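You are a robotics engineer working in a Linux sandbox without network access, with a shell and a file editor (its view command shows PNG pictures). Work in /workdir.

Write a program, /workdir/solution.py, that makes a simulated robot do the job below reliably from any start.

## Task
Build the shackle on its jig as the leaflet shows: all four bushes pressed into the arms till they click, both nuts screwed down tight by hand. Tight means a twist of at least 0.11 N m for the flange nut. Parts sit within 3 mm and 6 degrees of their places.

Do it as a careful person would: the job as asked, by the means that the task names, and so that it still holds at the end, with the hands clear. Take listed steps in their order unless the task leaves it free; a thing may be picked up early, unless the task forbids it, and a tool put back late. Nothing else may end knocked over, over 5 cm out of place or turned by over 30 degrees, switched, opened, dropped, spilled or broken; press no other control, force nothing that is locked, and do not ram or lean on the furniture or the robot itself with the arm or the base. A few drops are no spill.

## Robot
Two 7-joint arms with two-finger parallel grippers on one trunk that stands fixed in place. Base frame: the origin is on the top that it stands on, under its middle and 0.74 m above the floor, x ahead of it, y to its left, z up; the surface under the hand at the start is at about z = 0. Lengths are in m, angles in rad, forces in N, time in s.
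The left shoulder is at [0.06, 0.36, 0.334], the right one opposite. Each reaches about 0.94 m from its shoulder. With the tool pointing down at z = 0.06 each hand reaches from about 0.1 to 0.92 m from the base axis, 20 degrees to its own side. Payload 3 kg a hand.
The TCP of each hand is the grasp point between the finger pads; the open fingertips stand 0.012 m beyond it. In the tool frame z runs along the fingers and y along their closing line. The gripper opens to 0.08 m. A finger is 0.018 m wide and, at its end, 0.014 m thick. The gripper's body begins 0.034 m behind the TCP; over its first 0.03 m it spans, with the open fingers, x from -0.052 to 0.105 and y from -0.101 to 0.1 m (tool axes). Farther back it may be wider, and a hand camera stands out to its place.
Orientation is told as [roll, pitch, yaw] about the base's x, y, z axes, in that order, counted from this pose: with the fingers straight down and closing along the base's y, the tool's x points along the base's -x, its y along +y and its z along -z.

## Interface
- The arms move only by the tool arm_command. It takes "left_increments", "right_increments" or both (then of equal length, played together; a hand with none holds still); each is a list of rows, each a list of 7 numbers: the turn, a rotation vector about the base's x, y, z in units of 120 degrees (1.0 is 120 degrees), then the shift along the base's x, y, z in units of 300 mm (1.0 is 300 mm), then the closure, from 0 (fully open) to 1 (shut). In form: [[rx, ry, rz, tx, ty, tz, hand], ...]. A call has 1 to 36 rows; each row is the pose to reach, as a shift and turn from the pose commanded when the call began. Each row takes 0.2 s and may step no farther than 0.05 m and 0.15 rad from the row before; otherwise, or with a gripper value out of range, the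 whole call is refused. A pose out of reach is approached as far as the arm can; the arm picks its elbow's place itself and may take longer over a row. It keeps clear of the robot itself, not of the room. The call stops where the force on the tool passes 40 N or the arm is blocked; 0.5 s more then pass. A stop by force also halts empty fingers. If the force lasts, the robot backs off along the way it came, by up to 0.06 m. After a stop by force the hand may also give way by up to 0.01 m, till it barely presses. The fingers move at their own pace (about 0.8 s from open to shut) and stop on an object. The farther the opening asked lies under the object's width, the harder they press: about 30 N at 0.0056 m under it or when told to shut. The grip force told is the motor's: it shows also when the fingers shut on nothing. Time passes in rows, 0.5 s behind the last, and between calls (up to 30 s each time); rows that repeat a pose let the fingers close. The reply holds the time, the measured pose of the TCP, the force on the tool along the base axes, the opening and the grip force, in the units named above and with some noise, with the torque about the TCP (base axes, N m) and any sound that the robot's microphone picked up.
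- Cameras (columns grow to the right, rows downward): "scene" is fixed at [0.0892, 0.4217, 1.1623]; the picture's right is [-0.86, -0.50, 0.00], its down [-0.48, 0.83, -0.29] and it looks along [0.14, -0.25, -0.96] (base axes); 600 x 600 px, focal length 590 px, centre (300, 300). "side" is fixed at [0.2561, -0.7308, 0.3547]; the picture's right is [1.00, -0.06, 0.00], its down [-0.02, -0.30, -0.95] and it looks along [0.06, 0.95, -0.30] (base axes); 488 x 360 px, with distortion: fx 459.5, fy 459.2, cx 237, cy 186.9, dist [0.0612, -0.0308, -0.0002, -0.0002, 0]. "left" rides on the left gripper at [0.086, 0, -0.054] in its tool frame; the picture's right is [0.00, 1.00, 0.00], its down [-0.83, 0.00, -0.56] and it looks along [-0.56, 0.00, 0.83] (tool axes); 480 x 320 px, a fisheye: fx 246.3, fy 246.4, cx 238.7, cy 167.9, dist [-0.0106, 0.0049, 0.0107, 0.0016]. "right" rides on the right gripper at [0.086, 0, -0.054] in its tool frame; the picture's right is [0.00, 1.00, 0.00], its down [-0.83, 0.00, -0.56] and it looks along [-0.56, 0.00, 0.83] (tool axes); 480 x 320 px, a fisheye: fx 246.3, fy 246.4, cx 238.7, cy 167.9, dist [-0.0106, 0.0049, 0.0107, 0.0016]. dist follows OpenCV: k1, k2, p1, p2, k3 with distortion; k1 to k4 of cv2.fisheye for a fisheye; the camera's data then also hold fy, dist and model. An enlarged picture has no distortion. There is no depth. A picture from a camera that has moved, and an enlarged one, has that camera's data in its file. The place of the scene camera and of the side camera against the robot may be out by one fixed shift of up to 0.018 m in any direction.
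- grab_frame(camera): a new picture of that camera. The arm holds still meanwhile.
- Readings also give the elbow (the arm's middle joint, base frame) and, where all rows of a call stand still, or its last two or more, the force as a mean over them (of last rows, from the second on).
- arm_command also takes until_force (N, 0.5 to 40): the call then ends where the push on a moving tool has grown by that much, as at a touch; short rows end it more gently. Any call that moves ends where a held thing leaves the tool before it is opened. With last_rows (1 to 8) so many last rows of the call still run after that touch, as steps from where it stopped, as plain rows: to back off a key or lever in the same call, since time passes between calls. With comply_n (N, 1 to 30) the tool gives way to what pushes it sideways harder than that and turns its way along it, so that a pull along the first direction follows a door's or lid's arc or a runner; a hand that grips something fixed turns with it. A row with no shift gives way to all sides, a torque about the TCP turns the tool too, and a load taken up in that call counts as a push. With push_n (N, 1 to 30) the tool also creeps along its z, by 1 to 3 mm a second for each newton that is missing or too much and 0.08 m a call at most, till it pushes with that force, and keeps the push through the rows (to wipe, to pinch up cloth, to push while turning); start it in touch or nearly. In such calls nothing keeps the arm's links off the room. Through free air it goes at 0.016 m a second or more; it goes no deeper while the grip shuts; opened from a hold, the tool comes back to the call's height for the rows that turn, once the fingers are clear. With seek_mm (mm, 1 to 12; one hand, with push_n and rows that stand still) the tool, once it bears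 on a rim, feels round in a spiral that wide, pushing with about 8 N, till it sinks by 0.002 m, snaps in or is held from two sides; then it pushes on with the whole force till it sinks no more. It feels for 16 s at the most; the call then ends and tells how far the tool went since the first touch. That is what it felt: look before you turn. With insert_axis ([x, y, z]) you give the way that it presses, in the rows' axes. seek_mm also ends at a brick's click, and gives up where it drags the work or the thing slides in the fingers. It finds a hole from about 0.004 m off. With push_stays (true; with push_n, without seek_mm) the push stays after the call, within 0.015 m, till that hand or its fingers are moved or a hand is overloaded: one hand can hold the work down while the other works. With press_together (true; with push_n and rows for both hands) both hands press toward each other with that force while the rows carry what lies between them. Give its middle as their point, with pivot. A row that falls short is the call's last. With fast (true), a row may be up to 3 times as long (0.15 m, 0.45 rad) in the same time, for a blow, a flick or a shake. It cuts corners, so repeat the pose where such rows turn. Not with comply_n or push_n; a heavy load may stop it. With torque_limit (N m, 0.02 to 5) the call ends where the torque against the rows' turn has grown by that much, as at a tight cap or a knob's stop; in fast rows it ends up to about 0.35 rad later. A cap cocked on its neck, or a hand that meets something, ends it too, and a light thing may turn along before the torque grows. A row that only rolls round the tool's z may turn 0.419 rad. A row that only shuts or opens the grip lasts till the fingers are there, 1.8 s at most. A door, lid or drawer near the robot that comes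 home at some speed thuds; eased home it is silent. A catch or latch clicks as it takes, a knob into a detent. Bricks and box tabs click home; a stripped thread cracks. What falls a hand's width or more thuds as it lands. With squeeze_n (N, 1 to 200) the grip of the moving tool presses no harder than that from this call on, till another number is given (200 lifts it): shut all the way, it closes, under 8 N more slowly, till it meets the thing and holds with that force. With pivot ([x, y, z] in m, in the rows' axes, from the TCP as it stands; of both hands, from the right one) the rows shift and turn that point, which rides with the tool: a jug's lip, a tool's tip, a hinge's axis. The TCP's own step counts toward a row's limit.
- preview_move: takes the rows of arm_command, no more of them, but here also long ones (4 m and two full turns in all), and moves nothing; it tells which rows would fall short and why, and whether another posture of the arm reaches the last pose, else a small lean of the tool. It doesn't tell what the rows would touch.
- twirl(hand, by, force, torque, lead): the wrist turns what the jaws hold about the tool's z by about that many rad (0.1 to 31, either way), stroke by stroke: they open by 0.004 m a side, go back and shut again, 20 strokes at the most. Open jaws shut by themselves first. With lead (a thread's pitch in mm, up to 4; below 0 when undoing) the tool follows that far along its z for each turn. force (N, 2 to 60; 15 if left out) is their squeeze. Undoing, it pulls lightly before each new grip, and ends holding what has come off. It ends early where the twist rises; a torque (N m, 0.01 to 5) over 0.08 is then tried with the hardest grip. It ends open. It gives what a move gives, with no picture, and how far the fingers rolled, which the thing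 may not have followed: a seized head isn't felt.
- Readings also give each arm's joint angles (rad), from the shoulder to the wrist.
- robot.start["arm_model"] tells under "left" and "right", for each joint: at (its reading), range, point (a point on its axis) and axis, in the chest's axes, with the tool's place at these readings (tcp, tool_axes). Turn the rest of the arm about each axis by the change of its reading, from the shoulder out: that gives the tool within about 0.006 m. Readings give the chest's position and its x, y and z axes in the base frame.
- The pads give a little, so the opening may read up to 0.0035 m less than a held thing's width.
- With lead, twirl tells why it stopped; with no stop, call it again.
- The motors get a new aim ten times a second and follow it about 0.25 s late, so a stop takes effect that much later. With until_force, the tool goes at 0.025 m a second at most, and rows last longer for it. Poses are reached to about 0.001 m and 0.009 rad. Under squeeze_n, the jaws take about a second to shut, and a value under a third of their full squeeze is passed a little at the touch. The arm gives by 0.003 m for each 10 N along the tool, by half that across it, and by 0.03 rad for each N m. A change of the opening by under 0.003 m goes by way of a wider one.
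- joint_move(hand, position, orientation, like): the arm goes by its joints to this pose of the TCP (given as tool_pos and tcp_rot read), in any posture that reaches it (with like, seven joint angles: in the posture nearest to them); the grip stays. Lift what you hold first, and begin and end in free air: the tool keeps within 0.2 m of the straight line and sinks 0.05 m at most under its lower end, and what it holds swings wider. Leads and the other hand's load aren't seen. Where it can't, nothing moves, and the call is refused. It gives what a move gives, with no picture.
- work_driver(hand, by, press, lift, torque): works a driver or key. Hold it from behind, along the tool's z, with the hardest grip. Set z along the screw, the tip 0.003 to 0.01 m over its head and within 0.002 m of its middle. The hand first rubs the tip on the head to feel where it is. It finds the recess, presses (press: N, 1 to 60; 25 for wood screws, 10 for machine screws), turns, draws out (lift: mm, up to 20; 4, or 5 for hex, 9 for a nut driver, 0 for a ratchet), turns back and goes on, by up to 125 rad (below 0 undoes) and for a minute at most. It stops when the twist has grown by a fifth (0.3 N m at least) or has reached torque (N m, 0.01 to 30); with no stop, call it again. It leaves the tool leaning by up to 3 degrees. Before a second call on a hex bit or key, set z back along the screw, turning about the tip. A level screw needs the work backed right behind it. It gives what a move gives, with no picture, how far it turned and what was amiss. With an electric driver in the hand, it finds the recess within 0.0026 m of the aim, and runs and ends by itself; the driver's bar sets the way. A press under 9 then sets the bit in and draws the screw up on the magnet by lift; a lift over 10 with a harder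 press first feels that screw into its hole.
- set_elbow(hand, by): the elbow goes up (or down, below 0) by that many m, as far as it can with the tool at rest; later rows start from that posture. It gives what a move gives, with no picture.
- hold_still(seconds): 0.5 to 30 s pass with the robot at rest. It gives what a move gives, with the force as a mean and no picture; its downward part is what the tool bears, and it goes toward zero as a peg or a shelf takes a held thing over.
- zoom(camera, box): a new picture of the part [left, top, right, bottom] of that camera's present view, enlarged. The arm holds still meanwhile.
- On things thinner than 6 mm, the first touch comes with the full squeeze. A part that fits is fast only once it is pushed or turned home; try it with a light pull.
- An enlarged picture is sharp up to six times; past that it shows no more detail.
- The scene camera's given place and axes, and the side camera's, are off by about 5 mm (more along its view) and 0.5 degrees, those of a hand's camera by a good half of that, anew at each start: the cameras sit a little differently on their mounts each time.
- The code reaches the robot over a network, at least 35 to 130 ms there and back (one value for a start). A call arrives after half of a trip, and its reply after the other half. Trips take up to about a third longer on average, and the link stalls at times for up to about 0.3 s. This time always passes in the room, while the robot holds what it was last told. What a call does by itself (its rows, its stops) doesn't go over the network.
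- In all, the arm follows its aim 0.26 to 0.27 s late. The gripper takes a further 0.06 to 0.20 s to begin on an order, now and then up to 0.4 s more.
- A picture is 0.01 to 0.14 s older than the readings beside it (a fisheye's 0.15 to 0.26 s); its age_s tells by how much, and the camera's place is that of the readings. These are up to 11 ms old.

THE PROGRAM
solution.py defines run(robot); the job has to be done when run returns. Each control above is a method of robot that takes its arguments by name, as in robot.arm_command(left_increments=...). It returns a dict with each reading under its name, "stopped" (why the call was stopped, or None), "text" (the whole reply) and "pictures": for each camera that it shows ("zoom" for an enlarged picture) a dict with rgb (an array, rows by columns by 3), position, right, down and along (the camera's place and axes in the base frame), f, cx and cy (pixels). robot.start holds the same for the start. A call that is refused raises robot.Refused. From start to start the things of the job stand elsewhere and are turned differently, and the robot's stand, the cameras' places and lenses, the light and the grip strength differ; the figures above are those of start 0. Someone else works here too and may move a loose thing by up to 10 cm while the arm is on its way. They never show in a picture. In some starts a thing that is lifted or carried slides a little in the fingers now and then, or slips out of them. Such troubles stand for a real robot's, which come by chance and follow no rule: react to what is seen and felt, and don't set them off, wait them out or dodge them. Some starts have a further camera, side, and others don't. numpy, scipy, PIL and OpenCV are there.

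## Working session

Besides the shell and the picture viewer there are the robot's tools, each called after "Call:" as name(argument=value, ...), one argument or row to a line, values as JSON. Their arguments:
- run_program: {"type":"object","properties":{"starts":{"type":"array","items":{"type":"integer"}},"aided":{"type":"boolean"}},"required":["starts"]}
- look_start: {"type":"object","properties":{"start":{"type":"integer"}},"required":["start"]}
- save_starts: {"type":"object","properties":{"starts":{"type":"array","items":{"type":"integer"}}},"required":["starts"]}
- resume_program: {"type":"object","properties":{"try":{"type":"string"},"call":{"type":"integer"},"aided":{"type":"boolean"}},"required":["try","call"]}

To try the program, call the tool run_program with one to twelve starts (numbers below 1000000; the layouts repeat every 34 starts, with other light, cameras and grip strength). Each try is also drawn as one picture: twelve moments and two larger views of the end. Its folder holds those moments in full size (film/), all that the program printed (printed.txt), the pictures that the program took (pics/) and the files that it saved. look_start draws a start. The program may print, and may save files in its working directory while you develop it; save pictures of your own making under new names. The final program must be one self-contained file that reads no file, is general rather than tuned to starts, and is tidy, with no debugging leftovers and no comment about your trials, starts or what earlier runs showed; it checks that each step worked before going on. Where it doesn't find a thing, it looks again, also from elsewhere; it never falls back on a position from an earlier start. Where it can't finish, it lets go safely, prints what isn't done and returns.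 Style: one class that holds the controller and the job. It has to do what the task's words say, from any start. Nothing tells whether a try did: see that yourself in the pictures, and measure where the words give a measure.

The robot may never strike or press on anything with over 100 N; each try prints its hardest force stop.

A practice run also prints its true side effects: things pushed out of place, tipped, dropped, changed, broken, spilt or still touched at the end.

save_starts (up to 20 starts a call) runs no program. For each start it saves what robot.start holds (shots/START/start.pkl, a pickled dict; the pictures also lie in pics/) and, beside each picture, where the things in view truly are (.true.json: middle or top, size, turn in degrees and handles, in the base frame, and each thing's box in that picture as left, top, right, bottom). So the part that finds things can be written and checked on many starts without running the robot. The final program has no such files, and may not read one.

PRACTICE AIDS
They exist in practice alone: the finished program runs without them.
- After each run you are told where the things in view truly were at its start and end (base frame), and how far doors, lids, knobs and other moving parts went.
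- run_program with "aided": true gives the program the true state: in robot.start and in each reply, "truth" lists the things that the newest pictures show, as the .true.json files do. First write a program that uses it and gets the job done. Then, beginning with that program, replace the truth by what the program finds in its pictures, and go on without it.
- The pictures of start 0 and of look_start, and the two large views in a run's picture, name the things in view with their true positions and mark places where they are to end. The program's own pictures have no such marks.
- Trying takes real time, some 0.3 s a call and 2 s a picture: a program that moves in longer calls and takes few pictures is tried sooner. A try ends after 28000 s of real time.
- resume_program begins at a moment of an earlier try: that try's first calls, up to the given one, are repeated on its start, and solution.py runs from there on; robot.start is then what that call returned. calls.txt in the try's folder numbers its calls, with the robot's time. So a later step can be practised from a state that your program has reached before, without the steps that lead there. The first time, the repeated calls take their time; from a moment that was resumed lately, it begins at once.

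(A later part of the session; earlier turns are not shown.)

```bash
cd /workdir; cat src/b_vision.py; cat dv.py
```

```text
# ---------------------------------------------------------------- edges in pictures

CLEAR = attrgetter('clear')
FLAT = (3, 3, 1e-3, 1e-5, 1e-5, 0.2)
LOOSE = (3, 3, 3, 0.1, 0.1, 0.2)
ASKEW = (4, 4, 4, 0.15, 0.15, 0.15)
RAY = np.r_[0.6:12:0.7, 12:110:2.4].astype('f4')
COMPASS = np.array([spin[:2, 0] for spin in spins(24)[:12]]).T


def project(picture, points):
    """The pixels of points given in the camera's frame."""
    return points[..., :2] / np.maximum(points[..., 2:], 1) * picture.f + picture.centre


def sample(image, pixels):
    grid = np.clip(pixels, -9, 9999).astype('f4').reshape(-1, pixels.shape[-2], 2)
    return cv2.remap(image, grid, None, cv2.INTER_LINEAR).reshape(pixels.shape[:-1] + image.shape[2:])


def find_edges(picture, without_hand=True):
    """Gives a picture its edge field (normals at doubled angle) and its crests.

    Its mask is 0 where the hand hides the view, 1 where a known thing explains it and 2 elsewhere.
    """
    image = cv2.GaussianBlur(np.log(picture.rgb.astype('f4') + 25), (0, 0), 1)
    across, down = (cv2.Sobel(image, cv2.CV_32F, *order) / 8 for order in ((1, 0), (0, 1)))
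    field = np.dstack([(across * across - down * down).sum(2), 2 * (across * down).sum(2)])
    strength = np.sqrt(norm(field, axis=2, keepdims=True))
    picture.faint = 0.006 + 2 * float(np.median(strength))
    picture.field = field / (strength + 1e-6)
    angle = np.arctan2(field[..., 1], field[..., 0]) / 2
    pixels, normals = np.indices(angle.shape, 'f4')[::-1].transpose(1, 2, 0), np.dstack([np.cos(angle), np.sin(angle)])
    strength = strength[..., 0]
    picture.crest = (strength >= sample(strength, pixels + normals)) & (strength > sample(strength, pixels - normals))
    picture.free = np.pad(np.full(np.subtract(field.shape[:2], 6), 2, 'u1'), 3)
    blank(picture, (fingers(picture.width) + HAND_BODY[:1]) * without_hand, picture.tool, 0)
    return picture


def mask_out(picture, lines, thickness, mark=1, filled=False):
    """Takes lines, given in the camera's frame, out of what a picture is searched for; filled, their hulls too."""
    mask = np.full_like(picture.free, 2)
    for pixels in (np.clip(project(picture, line), -9999, 9999).round().astype('i4') for line in lines):
        if filled:
            pixels = cv2.convexHull(pixels)
            cv2.fillConvexPoly(mask, pixels, mark)
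        cv2.polylines(mask, [pixels], True, mark, thickness)
    picture.free = np.minimum(picture.free, mask)
    picture.field[mask < 2] = 0
    picture.sharp = None


def rims(solid):
    """The lower and the upper rim of a solid, as polygons."""
    return [np.c_[corners(solid), [z] * solid.sides] if solid.sides else rim(solid, z, solid.a / 3)[:, :3]
            for z in (solid.low, solid.high)]


def blank(picture, solids, pose, mark=1):
    """Takes solids out of what a picture is searched for."""
    mask_out(picture, [carry(inv(picture.camera) @ pose, np.vstack(rims(solid))) for solid in solids], 4, mark, True)


def explain(pictures, thing, wholly):
    """Takes a known thing out of the pictures, wholly or just its outline. Of a plate it is only ever the rim."""
    model, plates = SHAPES[thing.kind], int(thing.kind in PLATES)
    for picture in showing(pictures, thing.pose[:3, 3], 220):
        placed = inv(picture.camera) @ thing.pose
        mask_out(picture, [carry(placed, line) for solid in model.solids[:plates] for line in rims(solid)], 2)
        if wholly or thing.kind == 'leaflet':
            blank(picture, [*model.solids[plates:], *model.marks], thing.pose)
        else:
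            edges = outline(model, picture, placed)[:, None]
            mask_out(picture, carry(placed, edges[..., :3] + edges[..., 3:] * model.step * ((-0.5,), (0.5,))), 2)


def hide(picture, part, things):
    """Takes out of a picture those of the things that stand before a part; gives the share of it that they hide."""
    points = carry(part.pose, SHAPES[part.kind].skin[::3])
    rays = picture.camera[:3, 3] - points
    sight = points[:, None] + RAY[10:, None] * (rays / norm(rays, axis=1, keepdims=True))[:, None]
    hidden = np.zeros(len(points), bool)
    for thing in things:
        for solid in SHAPES[thing.kind].solids:
            behind = distance([solid], carry(inv(thing.pose), sight)).min(1) < -1.5
            blank(picture, [solid] * bool(behind.any()), thing.pose, 0)
            hidden |= behind
    return hidden.mean()


def ridges(picture, blur):
    """The crests of the edge field, strong and faint ones alike, each widened by that many pixels."""
    strength = np.hypot(picture.field[..., 0], picture.field[..., 1])
    field = picture.field * (picture.crest * strength / (strength * strength + picture.faint ** 2))[..., None]
    return cv2.GaussianBlur(field, (0, 0), blur) * np.float32(2.5 * blur)


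def outline(model, picture, placed):
    """The model's edge points that a picture shows, with the model placed so in the camera's frame."""
    eye, edges = inv(placed)[:3, 3], [model.edges]
    for solid in model.solids:
        if not solid.sides and not solid.hole:
            way = eye[:2] - (solid.x, solid.y)
            for side in (-1, 1):
                angle = np.arctan2(way[1], way[0]) + side * np.arccos(min(1, solid.a / (norm(way) + 1e-6)))
                spot = (solid.x + solid.a * np.cos(angle), solid.y + solid.a * np.sin(angle))
                edges.append(line((*spot, solid.low), (*spot, solid.high), model.step))
    edges = np.vstack(edges)
    edges = edges[sample(picture.free, project(picture, carry(placed, edges[:, :3]))) > 0]
    rays = eye - edges[:, :3]
    rays /= norm(rays, axis=1, keepdims=True)
    steep = np.abs((rays * edges[:, 3:]).sum(1)) < 0.93
    points, rays = edges[steep, None, :3].astype('f4'), rays[steep, None].astype('f4')
    return edges[steep][(distance(model.solids, points + RAY[:, None] * rays) > -0.3).all(1)]


def trace(picture, edges, placed):
    """Pixels and unit normals of edge points, for one pose in the camera's frame or a stack of them."""
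    axes, origin = np.swapaxes(placed[..., :3, :3], -1, -2), placed[..., None, :3, 3]
    pixels = project(picture, edges[:, :3] @ axes + origin)
    along = project(picture, (edges[:, :3] + 0.1 * edges[:, 3:]) @ axes + origin) - pixels
    return pixels, along[..., ::-1] * (-1, 1) / (norm(along, axis=-1, keepdims=True) + 1e-9)


def response(field, pixels, normals):
    """How strongly the field shows edges with these normals at these pixels."""
    found, u, v = sample(field, pixels), normals[..., 0], normals[..., 1]
    return found[..., 0] * (u * u - v * v) + found[..., 1] * 2 * u * v


def match(picture, pixels, normals, reach):
    """For each point, how far along its normal the likeliest edge lies, and how clear that edge is."""
    step = max(0.5, reach / 30)
    offsets = step * np.arange(-np.ceil(reach / step) - 1, np.ceil(reach / step) + 2)
    profile = np.maximum(0, response(picture.field, pixels[:, None] + offsets[:, None] * normals[:, None],
                                     normals[:, None]))
    before, here, after = profile[:, :-2], profile[:, 1:-1], profile[:, 2:]
    clear = here / (here + picture.faint) * ((here >= before) & (here > after)) * np.exp(-(offsets[1:-1] / reach) ** 2)
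    best = np.arange(len(pixels)), clear.argmax(1)
    bend = np.minimum(before[best] - 2 * here[best] + after[best], -1e-9)
    return offsets[1:-1][best[1]] + step * np.clip((before[best] - after[best]) / (2 * bend), -0.5, 0.5), clear[best]


def fit(kinds, pictures, place, spread, reaches, start=0):
    """Fits things, one for each picture, to the edges of the pictures.

    place(values) gives the thing's pose in each camera's frame; the values are expected to lie within
    spread of zero. Edges are sought within each of the reaches in turn. Returns the values.
    """
    spread = np.array(spread, float)
    values, unit = start + 0 * spread, np.eye(len(spread))
    for count, reach in enumerate(reaches):
        poses = place(values)
        varied = [place(values + 1e-3 * spread * row) for row in unit]
        if count % 3 == 0:
            outlines = [outline(SHAPES[kind], picture, pose) for kind, picture, pose in zip(kinds, pictures, poses)]
        rows = []
        for i, (picture, edges) in enumerate(zip(pictures, outlines)):
            if len(edges) > 5:
                wide = max(1.6, reach * picture.f / max(poses[i][2, 3], 50))
                pixels, normals = trace(picture, edges, poses[i])
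                moved = np.array([project(picture, carry(each[i], edges[:, :3])) for each in varied]) - pixels
                offsets, clear = match(picture, pixels, normals, wide)
                rows.append(np.c_[offsets, clear, np.full(len(edges), wide), (moved * normals).sum(2).T * 1e3])
        if not rows:
            break
        rows = np.vstack(rows)
        offsets, clear, wide, effect = rows[:, 0], rows[:, 1], rows[:, 2], rows[:, 3:]
        step = np.zeros(len(values))
        for tight in (1, 2, 3, 3):
            weight = clear / (1 + ((effect @ step - offsets) * tight / wide) ** 2) ** 2 / wide ** 2
            step = np.linalg.solve(effect.T @ (weight[:, None] * effect) + unit,
                                   effect.T @ (weight * offsets) - values / spread)
        values = values + step * spread
    return values


def clearness(kind, pose, pictures):
    """How clearly the pictures show a thing at a pose, from 0 to about 1: by its outline, a nut also by its brass.

    The outline must be borne out in all directions, so that one straight edge does not pass for a part.
    """
    total, count = 0, len(SHAPES[kind].edges) / 3
    for picture in pictures:
        placed = inv(picture.camera) @ pose
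        edges = outline(SHAPES[kind], picture, placed)
        if len(edges) > 5:
            if picture.sharp is None:
                picture.sharp = ridges(picture, max(1.1, 0.35 * picture.f / max(placed[2, 3], 80)))
            pixels, normals = trace(picture, edges, placed)
            support, shares = np.minimum(1, response(picture.sharp, pixels, normals)), (normals @ COMPASS) ** 2
            weakest = ((support @ shares + 4 * support.mean()) / (shares.sum(0) + 4)).min()
            total += len(edges) * min(support.mean(), 1.5 * weakest)
            count += sample(picture.free, pixels).sum() / 2
            if kind == 'nut':
                red, _, blue = sample(picture.rgb, pixels).T
                total += 0.3 * (blue < 0.45 * red).sum() - 0.08 * len(edges)
    return total / count


def refine(kind, pose, pictures, spread, reaches, pivot=None):
    """Fits a thing's pose, which may shift along and turn about the pivot's axes by about the spread."""
    pivot = shift(*carry(pose, middle(kind))) if pivot is None else pivot
    views, rest = [inv(picture.camera) @ pivot for picture in pictures], inv(pivot) @ pose

    def place(values):
        moved = nudge(values) @ rest
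        return [view @ moved for view in views]

    pose = pivot @ nudge(fit([kind] * len(pictures), pictures, place, spread, reaches)) @ rest
    return Record(kind=kind, pose=pose, clear=clearness(kind, pose, pictures))


def refit(found, pictures):
    """For a part that may lie askew: the clearest fit from poses round about, where that is a good deal clearer."""
    kind, centre = found.kind, shift(*middle(found.kind))
    starts = (shift(z=z) @ found.pose @ centre @ turn(axis, angle) @ inv(centre)
              for z, axis, angle in product((-4, 4), 'xyz', (-0.6, -0.35, -0.12, 0.12, 0.35, 0.6)))
    best = max((refine(kind, start, pictures, ASKEW, (3, 2, 2, 1.5, 1, 0.7, 0.5)) for start in starts), key=CLEAR)
    return best if best.clear > max(0.3, 1.15 * found.clear) else found


def search(kind, pose, pictures, trials, blur):
    """The one among trial poses, all near that pose, whose outline the pictures bear out best."""
    scores = np.zeros(len(trials))
    for picture in pictures:
        view = inv(picture.camera)
        edges = outline(SHAPES[kind], picture, view @ pose)
        if len(edges) > 5:
            field = ridges(picture, max(0.7, blur * picture.f / (view @ pose)[2, 3]))
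            edges = edges[::1 + len(edges) // 150]
            scores += response(field, *trace(picture, edges, view @ np.array(trials))).mean(1)
    return trials[scores.argmax()]


def fit_grip(kind, grasp, pictures, reach, with_flats):
    """The grasp that pictures from the holding hand show, though the part may have slid that far, and how clearly.

    With flats, a bolt's head is looked at too, for how it is turned.
    """
    hand = pictures[0].tool
    seen = hand @ inv(grasp)
    slides = [hand @ shift(x, 0, z) @ turn('y', angle) @ inv(grasp) for x, z, angle in
              product(np.arange(-8, 8.1, 0.8), np.arange(-8, reach + 0.1, 0.8), radians(range(-12, 13, 3)))]

    def fitted(pose, play, reaches=(2, 1.5, 1, 0.7, 0.5, 0.4, 0.3)):
        return refine(kind, pose, pictures, (play, 0.4, play / 2, 0.004, 0.02 * play, 0.004), reaches, hand)

    stayed, slid = fitted(seen, 1), fitted(search(kind, seen, pictures, slides, 0.6), 10)
    depths = [(inv(pictures[0].camera) @ each.pose @ (*middle(kind), 1))[2] for each in (stayed, slid)]
    best = slid if slid.clear > max(0.26, (1.06 + 0.03 * np.ptp(depths)) * stayed.clear) else stayed
    if with_flats and kind == 'bolt' and not hides_head(grasp):
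        best = max((fitted(best.pose @ turn('z', angle), 0.5, (0.8, 0.6, 0.4)) for angle in radians(range(-30, 30, 3))),
                   key=CLEAR)
    return inv(best.pose) @ hand, best.clear


def fit_mounts(jig, pictures, overview):
    """How the cameras sit on the hands and where the jig is.

    The pictures show the jig's two sockets in turn; those of the overview show the finger pads too.
    """
    sockets = np.array([(x, 0, SOCKET_TOP, 1) for x in ENDS] * (len(pictures) // 2))
    seen = [inv(picture.camera) @ search('jig', jig, [picture], shifted(jig, 16, 1.3), 0.9) for picture in pictures]
    spread = np.r_[5, 5, 0.01, 1e-5, 1e-5, 0.02, (3, 3, 6, 0.005, 0.005, 0.005) * 2]
    pictures = pictures + showing(overview, jig[:3, 3], 0)
    pads = [(find_edges(Record(**vars(picture)), False), np.diag((1, side, 1, 1)) @ shift(y=picture.width / 2))
            for picture, side in product(overview, (-1, 1))
            if showing([picture], carry(picture.tool, (0, side * picture.width / 2, 0)), -5)]

    def mounts(values):
        return {hand: MOUNT @ nudge(row) for hand, row in zip(SIDES, values[6:].reshape(2, 6))}

    def place(values):
        mount, pose = mounts(values), jig @ nudge(values[:6])
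        return ([inv(picture.tool @ mount[picture.hand]) @ pose for picture in pictures]
                + [inv(mount[picture.hand]) @ pad for picture, pad in pads])

    def misses(scaled):
        ours, theirs = (np.einsum('nij,nj->ni', poses[:len(seen)], sockets) for poses in (place(scaled * spread), seen))
        return np.r_[500 * (ours[:, :2] / ours[:, 2:3] - theirs[:, :2] / theirs[:, 2:3]).ravel(), scaled]

    values, kinds = least_squares(misses, 0 * spread, loss='soft_l1').x * spread, ['jig'] * len(pictures)
    values = fit(kinds, pictures, place, spread, (3, 2.5, 2, 1.5, 1), values)
    values = fit(kinds + ['pad'] * len(pads), pictures + [picture for picture, _ in pads], place, spread,
                 (3, 2.5, 2, 1.5, 1, 1, 0.7, 0.5, 0.5), values)
    return mounts(values), jig @ nudge(values[:6])


def shifted(pose, reach, step):
    """The pose at all places of a level grid round it."""
    steps = np.arange(-reach, reach + step / 2, step)
    return [shift(x, y) @ pose for x, y in product(steps, steps)]


def showing(pictures, point, radius):
    """Those of the pictures that show something within that radius of a point."""
    def shows(picture):
        local = carry(inv(picture.camera), point)
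        return local[2] > 0 and np.abs(project(picture, local) - 240).max() < 240 + radius * picture.f / local[2]
    return [picture for picture in pictures if shows(picture)]


def views_of(kind, pose, pictures):
    return showing(pictures, carry(pose, middle(kind)), 25)


# ---------------------------------------------------------------- searching the table

CELL, LEVEL, BORDER = 2, 4, 110
AREA = np.array(((20, -700), (620, 700)))


def edge_maps(pictures):
    """From pictures taken straight down: gives, for a level and one of 8 directions, a map of its edges."""
    size = (AREA[1] - AREA[0]) // CELL + 2 * BORDER
    sources, maps = [], {}
    for picture in pictures:
        shrink = picture.camera[2, 3] / picture.f / CELL
        angle = 2 * np.arctan2(picture.camera[1, 0], picture.camera[0, 0])
        mixing = np.array(((np.cos(angle), np.sin(angle)), (np.sin(angle), -np.cos(angle))), 'f4')
        layers = np.dstack([ridges(picture, 0.7 / shrink) @ mixing, picture.free / np.float32(2)])
        sources.append((picture, shrink, cv2.resize(layers, None, fx=shrink, fy=shrink, interpolation=cv2.INTER_AREA)))

    def level_maps(level):
        total = np.zeros((*size, 3), 'f4')
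        grid = np.array(((0, CELL, AREA[0, 0] - CELL * BORDER), (CELL, 0, AREA[0, 1] - CELL * BORDER),
                         (0, 0, level * LEVEL), (0, 0, 1)), float)
        for picture, shrink, layers in sources:
            u, v = (picture.centre + 0.5) * shrink - 0.5
            warp = np.array(((picture.f * shrink, 0, u), (0, picture.f * shrink, v), (0, 0, 1)))
            warp = warp @ inv(picture.camera)[:3] @ grid
            ends = np.array(list(product((0, len(layers)), (0, len(layers)), (1,)))) @ inv(warp).T
            ends = np.clip(ends[:, :2] / ends[:, 2:], 0, size[::-1]).astype(int)
            (left, top), (right, bottom) = ends.min(0), ends.max(0)
            if left < right and top < bottom:
                total[top:bottom, left:right] += cv2.warpPerspective(
                    layers, warp @ ((1, 0, left), (0, 1, top), (0, 0, 1)), (right - left, bottom - top),
                    flags=cv2.INTER_LINEAR | cv2.WARP_INVERSE_MAP)
        u, v = (100 * total[..., i] / (total[..., 2] + 0.3) for i in (0, 1))
        return [np.clip(cv2.addWeighted(u, np.cos(a), v, np.sin(a), 0), -30, 90).astype('i1')
                for a in np.arange(8) * pi / 4]

    def get(level, direction):
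        if level not in maps:
            maps[level] = level_maps(level)
        return maps[level][direction]

    return get


def top_edges(kind, rest):
    """The edges that a thing resting so shows from above, in the axes of its support."""
    overhead = Record(f=1, centre=np.array((2, 2)), free=np.ones((5, 5), 'u1'))
    edges = outline(SHAPES[kind], overhead, inv(shift(z=3000) @ DOWN) @ rest)
    edges = np.c_[carry(rest, edges[:, :3]), edges[:, 3:] @ rest[:3, :3].T]
    taken = np.unique(np.round(edges[:, :2] / SHAPES[kind].step), axis=0, return_inverse=True)[1].ravel()
    order = np.argsort(-edges[:, 2], kind='stable')
    edges = edges[np.sort(order[np.unique(taken[order], return_index=True)[1]])]
    edges = edges[edges[:, 2] < 108]
    return edges[np.linspace(0, len(edges) - 1, min(len(edges), 90)).astype(int)]


def scan(maps, kind, rest, heights, yaws, count):
    """The likeliest poses, each with its score, of a thing that rests so on one of the heights."""
    size = (AREA[1] - AREA[0]) // CELL
    edges, poses = top_edges(kind, rest), []
    best, which = np.zeros(size, 'i2'), np.zeros(size, 'i2')
    for height, yaw in product(heights, yaws):
        pose = shift(z=height) @ turn('z', yaw)
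        points = np.round(carry(pose, edges[:, :3]) / (CELL, CELL, LEVEL)).astype(int) + (BORDER, BORDER, 0)
        directions = np.round((np.arctan2(edges[:, 4], edges[:, 3]) + yaw + pi / 2) * 8 / pi).astype(int) % 8
        total = np.zeros(size, 'i2')
        for (i, j, level), direction in zip(points, directions):
            total += maps(level, direction)[i:i + size[0], j:j + size[1]]
        which[total > best] = len(poses)
        best = np.maximum(best, total)
        poses.append(pose @ rest)
    peaks = np.argwhere((best == cv2.dilate(best, np.ones((11, 11), 'u1'))) & (best > 0))
    peaks = peaks[np.argsort(-best[tuple(peaks.T)])[:count]]
    return [(best[i, j] / 100 / len(edges), shift(*(AREA[0] + CELL * np.array((i, j)))) @ poses[which[i, j]])
            for i, j in peaks]


def rests(kind, tilts, heights, span, step, spread=LOOSE, rolls=(0,)):
    """Ways for a part to lie: tilted and rolled by so many degrees, on these heights, turned through a span."""
    return [Record(kind=kind, pose=grounded(kind, turn('y', radians(tilt)) @ turn('x', radians(roll))), heights=heights,
                   spread=spread, yaws=radians(np.arange(0, span, step))) for tilt, roll in product(tilts, rolls)]


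KIT = {'bolt': 2, 'arm': 2, 'bush': 4, 'spacer': 1, 'nut': 2}
PLATES = ('jig', 'bolt board', 'spacer board')
TOPS = (0, PLATE)
LEDGES = (0, PLATE, 20)
LONG_PARTS = (rests('arm', [0], LEDGES, 180, 3, FLAT) + rests('spacer', [0], TOPS, 180, 3)
              + rests('spacer', [7], [0], 360, 3))
ROUND_PARTS = (rests('bolt', [0], TOPS, 60, 15, FLAT) + rests('bush', (0, 180), TOPS, 1, 1, FLAT)
               + rests('nut', (0, 180), TOPS, 60, 10, FLAT))
TIPPED_PARTS = (rests('bolt', [95], TOPS, 360, 4) + rests('arm', [7], TOPS, 360, 3)
                + [way for kind in LINKS for way in rests(kind, [0], TOPS, 180, 3, rolls=[90])]
                + rests('bush', (35, 66, 90, 145), TOPS, 360, 15) + rests('nut', (45, 105, 140), TOPS, 360, 15))
USUAL_PARTS = LONG_PARTS + ROUND_PARTS + TIPPED_PARTS
PERCHED_PARTS = ([way for kind in LINKS for way in rests(kind, [0], range(16, 91, 6), 180, 4, rolls=(0, 90))
                  + rests(kind, (8, 16, 24, 32, 42), LEDGES, 360, 4, rolls=(0, 90))]
                 + rests('bolt', (15, 60, 72, 84, 104, 115), LEDGES, 360, 6) + rests('bolt', (0, 95), (20, 28), 360, 6)
                 + [way for kind in RINGS for way in rests(kind, (20, 120, 160), TOPS, 360, 20)
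                    + rests(kind, (0, 66, 90, 180), (20, 28, 38, 82), 360, 20)])
# Each search: the ways of lying, the least clearness, how many finds may lie askew, whether known things hide all.
SEARCHES = ((LONG_PARTS, 0.36, 0, True), (ROUND_PARTS, 0.45, 0, True), (USUAL_PARTS, 0.38, 4, True),
            (USUAL_PARTS + PERCHED_PARTS, 0.15, 8, False))


def has_colour(kind, pose, pictures):
    """Whether the pictures show a fair share of a part's own colour at a pose: blue, brass, black or cream."""
    fitting = []
    for picture in views_of(kind, pose, pictures):
        pixels = project(picture, carry(inv(picture.camera) @ pose, SHAPES[kind].skin))
        red, green, blue = sample(picture.rgb, pixels)[sample(picture.free, pixels) > 1].T
        grey = np.median(picture.rgb[::8, ::8])
        own = {'arm': blue > 1.25 * red, 'nut': blue < 0.55 * red, 'spacer': green < 0.5 * grey, 'bush': green > grey}
        fitting += list(own.get(kind, red >= 0))
    return sum(fitting) > 0.15 * len(fitting)


def raised(kind, pose, things):
    """A fitted pose, lifted out of the table or a plate where it has sunk in a little."""
    body, plates = carry(pose, SHAPES[kind].skin), [thing for thing in things if thing.kind in PLATES]
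    sunk = (PLATE * (gaps(body * (1, 1, 0) + (0, 0, PLATE / 2), plates) < -3) - body[:, 2]).max()
    return shift(z=sunk * (0 < sunk < 6)) @ pose


def lies_at_rest(kind, pose, things):
    """Whether a part touches the table or one of the things, the jig being the first, without reaching into any."""
    points = carry(pose, SHAPES[kind].skin)
    room = np.minimum(gaps(points, things), distance(ROBOT, points) + 12)
    on_table = np.abs(points[:, 1] - things[0].pose[1, 3]).max() < TABLE_HALF
    return on_table and -4 < room.min() < 3.5 and (room < -1.5).mean() < 0.08


def find_parts(pictures, known, wanted):
    """Finds up to so many parts of each kind among the known things, the clearest first."""
    found, wanted = [], dict(wanted)
    for ways, least, askew, wholly in SEARCHES:
        if not any(wanted.values()):
            break
        for picture in pictures:
            blank(find_edges(picture), ROBOT, np.eye(4))
        for thing in known + found:
            explain(pictures, thing, wholly)
        maps, offers = edge_maps(pictures), []
        for way in (each for each in ways if wanted.get(each.kind)):
            poses = (pose for _, pose in scan(maps, way.kind, way.pose, way.heights, way.yaws, 40)
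                     if lies_at_rest(way.kind, pose, known + found) and has_colour(way.kind, pose, pictures))
            offers += [refine(way.kind, pose, views_of(way.kind, pose, pictures), way.spread, (3, 2, 1.5, 1, 1))
                       for pose in islice(poses, wanted[way.kind] + 3)]
        offers += [refit(offer, views_of(offer.kind, offer.pose, pictures)) for offer in nlargest(askew, offers, CLEAR)
                   if offer.clear < 0.45 and offer.kind not in RINGS]
        for offer in sorted(offers, key=CLEAR, reverse=True):
            kind, pose = offer.kind, raised(offer.kind, offer.pose, known)
            if (offer.clear > least and wanted[kind] and lies_at_rest(kind, pose, known + found)
                    and clearness(kind, offer.pose, views_of(kind, offer.pose, pictures)) > 0.85 * offer.clear):
                wanted[kind] -= 1
                explain(pictures, offer, wholly)
                found.append(Record(kind=kind, pose=pose, clear=offer.clear))
    return found


# ---------------------------------------------------------------- close looks

def right_way_round(pose, pictures):
    """An arm's pose, turned over if need be: its eyes are of bare metal on top and blue underneath."""
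    votes = 0
    for picture, x in product(pictures, ENDS):
        placed = inv(picture.camera) @ pose
        way = inv(placed)[:3, 3] - (x, 0, 7)
        pixels = project(picture, carry(placed, rim(tube(13.7, 0, 14, x), 14 * (way[2] > 0), 2)[:, :3]))
        red, _, blue = sample(picture.rgb, pixels)[sample(picture.free, pixels) > 0].T
        votes += (way[2] / norm(way)) ** 3 * ((blue > 1.6 * red) - 0.6).sum()
    return pose @ flip('arm') if votes > 0.2 else pose


def fit_closely(kind, pose, pictures):
    """Fits a part to close pictures; with a single one, it may be some way from the pose."""
    if len(pictures) == 1:
        pose = search(kind, pose, pictures, shifted(pose, 7, 0.7), 0.6)
    if kind == 'nut':
        pose = search(kind, pose, pictures, [pose @ turn('z', angle) for angle in radians(range(-30, 30, 2))], 0.3)
    level = min(lean(pose), pi - lean(pose)) < 0.02 and kind != 'spacer'
    spread = (1, 1, 0.1, 0.002, 0.002, 0.05) if level else (1, 1, 1, 0.05, 0.05, 0.05)
    return refine(kind, pose, pictures, spread, (2, 1.5, 1, 0.7, 0.5, 0.4))


def find_anew(kind, pose, pictures):
    """The pose that close pictures show for a part, which may be upside down or, if small, have tipped."""
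    starts = [pose, pose @ flip(kind)] if kind in RINGS and len(pictures) == 1 else [pose]
    best = max((fit_closely(kind, start, pictures) for start in starts), key=CLEAR)
    if kind in RINGS and best.clear < 0.43:
        place = shift(*carry(pose, middle(kind))[:2], carry(pose, SHAPES[kind].skin)[:, 2].min())
        others = [fit_closely(kind, place @ turn('z', yaw) @ way.pose, pictures)
                  for way in USUAL_PARTS if way.kind == kind for yaw in way.yaws[::2]]
        best = max([best] + [other for other in others if other.clear > 0.43], key=CLEAR)
    elif best.clear < 0.32:
        best = refit(best, pictures)
    return right_way_round(best.pose, pictures) if kind == 'arm' else best.pose


import sys,pickle,time,glob,os
exec(''.join(open(f).read() for f in sorted(glob.glob('/workdir/src/[a-e]_*.py'))))
from tru import truth
np.set_printoptions(precision=2,suppress=True,linewidth=170)
def load(f):
    L=[Record(**p) for p in pickle.load(open(f,'rb'))]
    for p in L: find_edges(p)
    return L
def draw(p,things,S=480,crop=None):
    im=p.rgb[:,:,::-1].copy(); k=S/480
    im=cv2.resize(im,None,fx=k,fy=k,interpolation=cv2.INTER_CUBIC)
    for t in things:
        T=inv(p.camera)@t.pose; E=outline(SHAPES[t.kind],p,T)
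        for u,v in (project(p,carry(T,E[:,:3]))+.5)*k-.5:
            cv2.circle(im,(int(u*16),int(v*16)),12,(0,255,0) if t.kind!='nut' else (255,0,255),-1,cv2.LINE_AA,4)
    return im
def grid(ims,n,f='/workdir/v/a.png'):
    while len(ims)%n: ims.append(0*ims[0])
    cv2.imwrite(f,np.vstack([np.hstack(ims[i:i+n]) for i in range(0,len(ims),n)]))
def yaw(T): return np.degrees(np.arctan2(T[1,0],T[0,0]))
def pic(run,n):
    d=pickle.load(open(f'/workdir/runs/{run}/pic{n}.pkl','rb')); p=Record(**d); p.rgb=cv2.imdecode(p.png,1); find_edges(p); p.things=[Record(**t) for t in p.things]; return p
def state(run,n):
    b=ShackleBuilder(Record(start=pickle.load(open('/workdir/shots/8/start.pkl','rb')))); vars(b).update(pickle.load(open(f'/workdir/runs/{run}/state{n}.pkl','rb'))); b.built=b.built if isinstance(b.built,dict) else dict(enumerate(b.built)); return b
```

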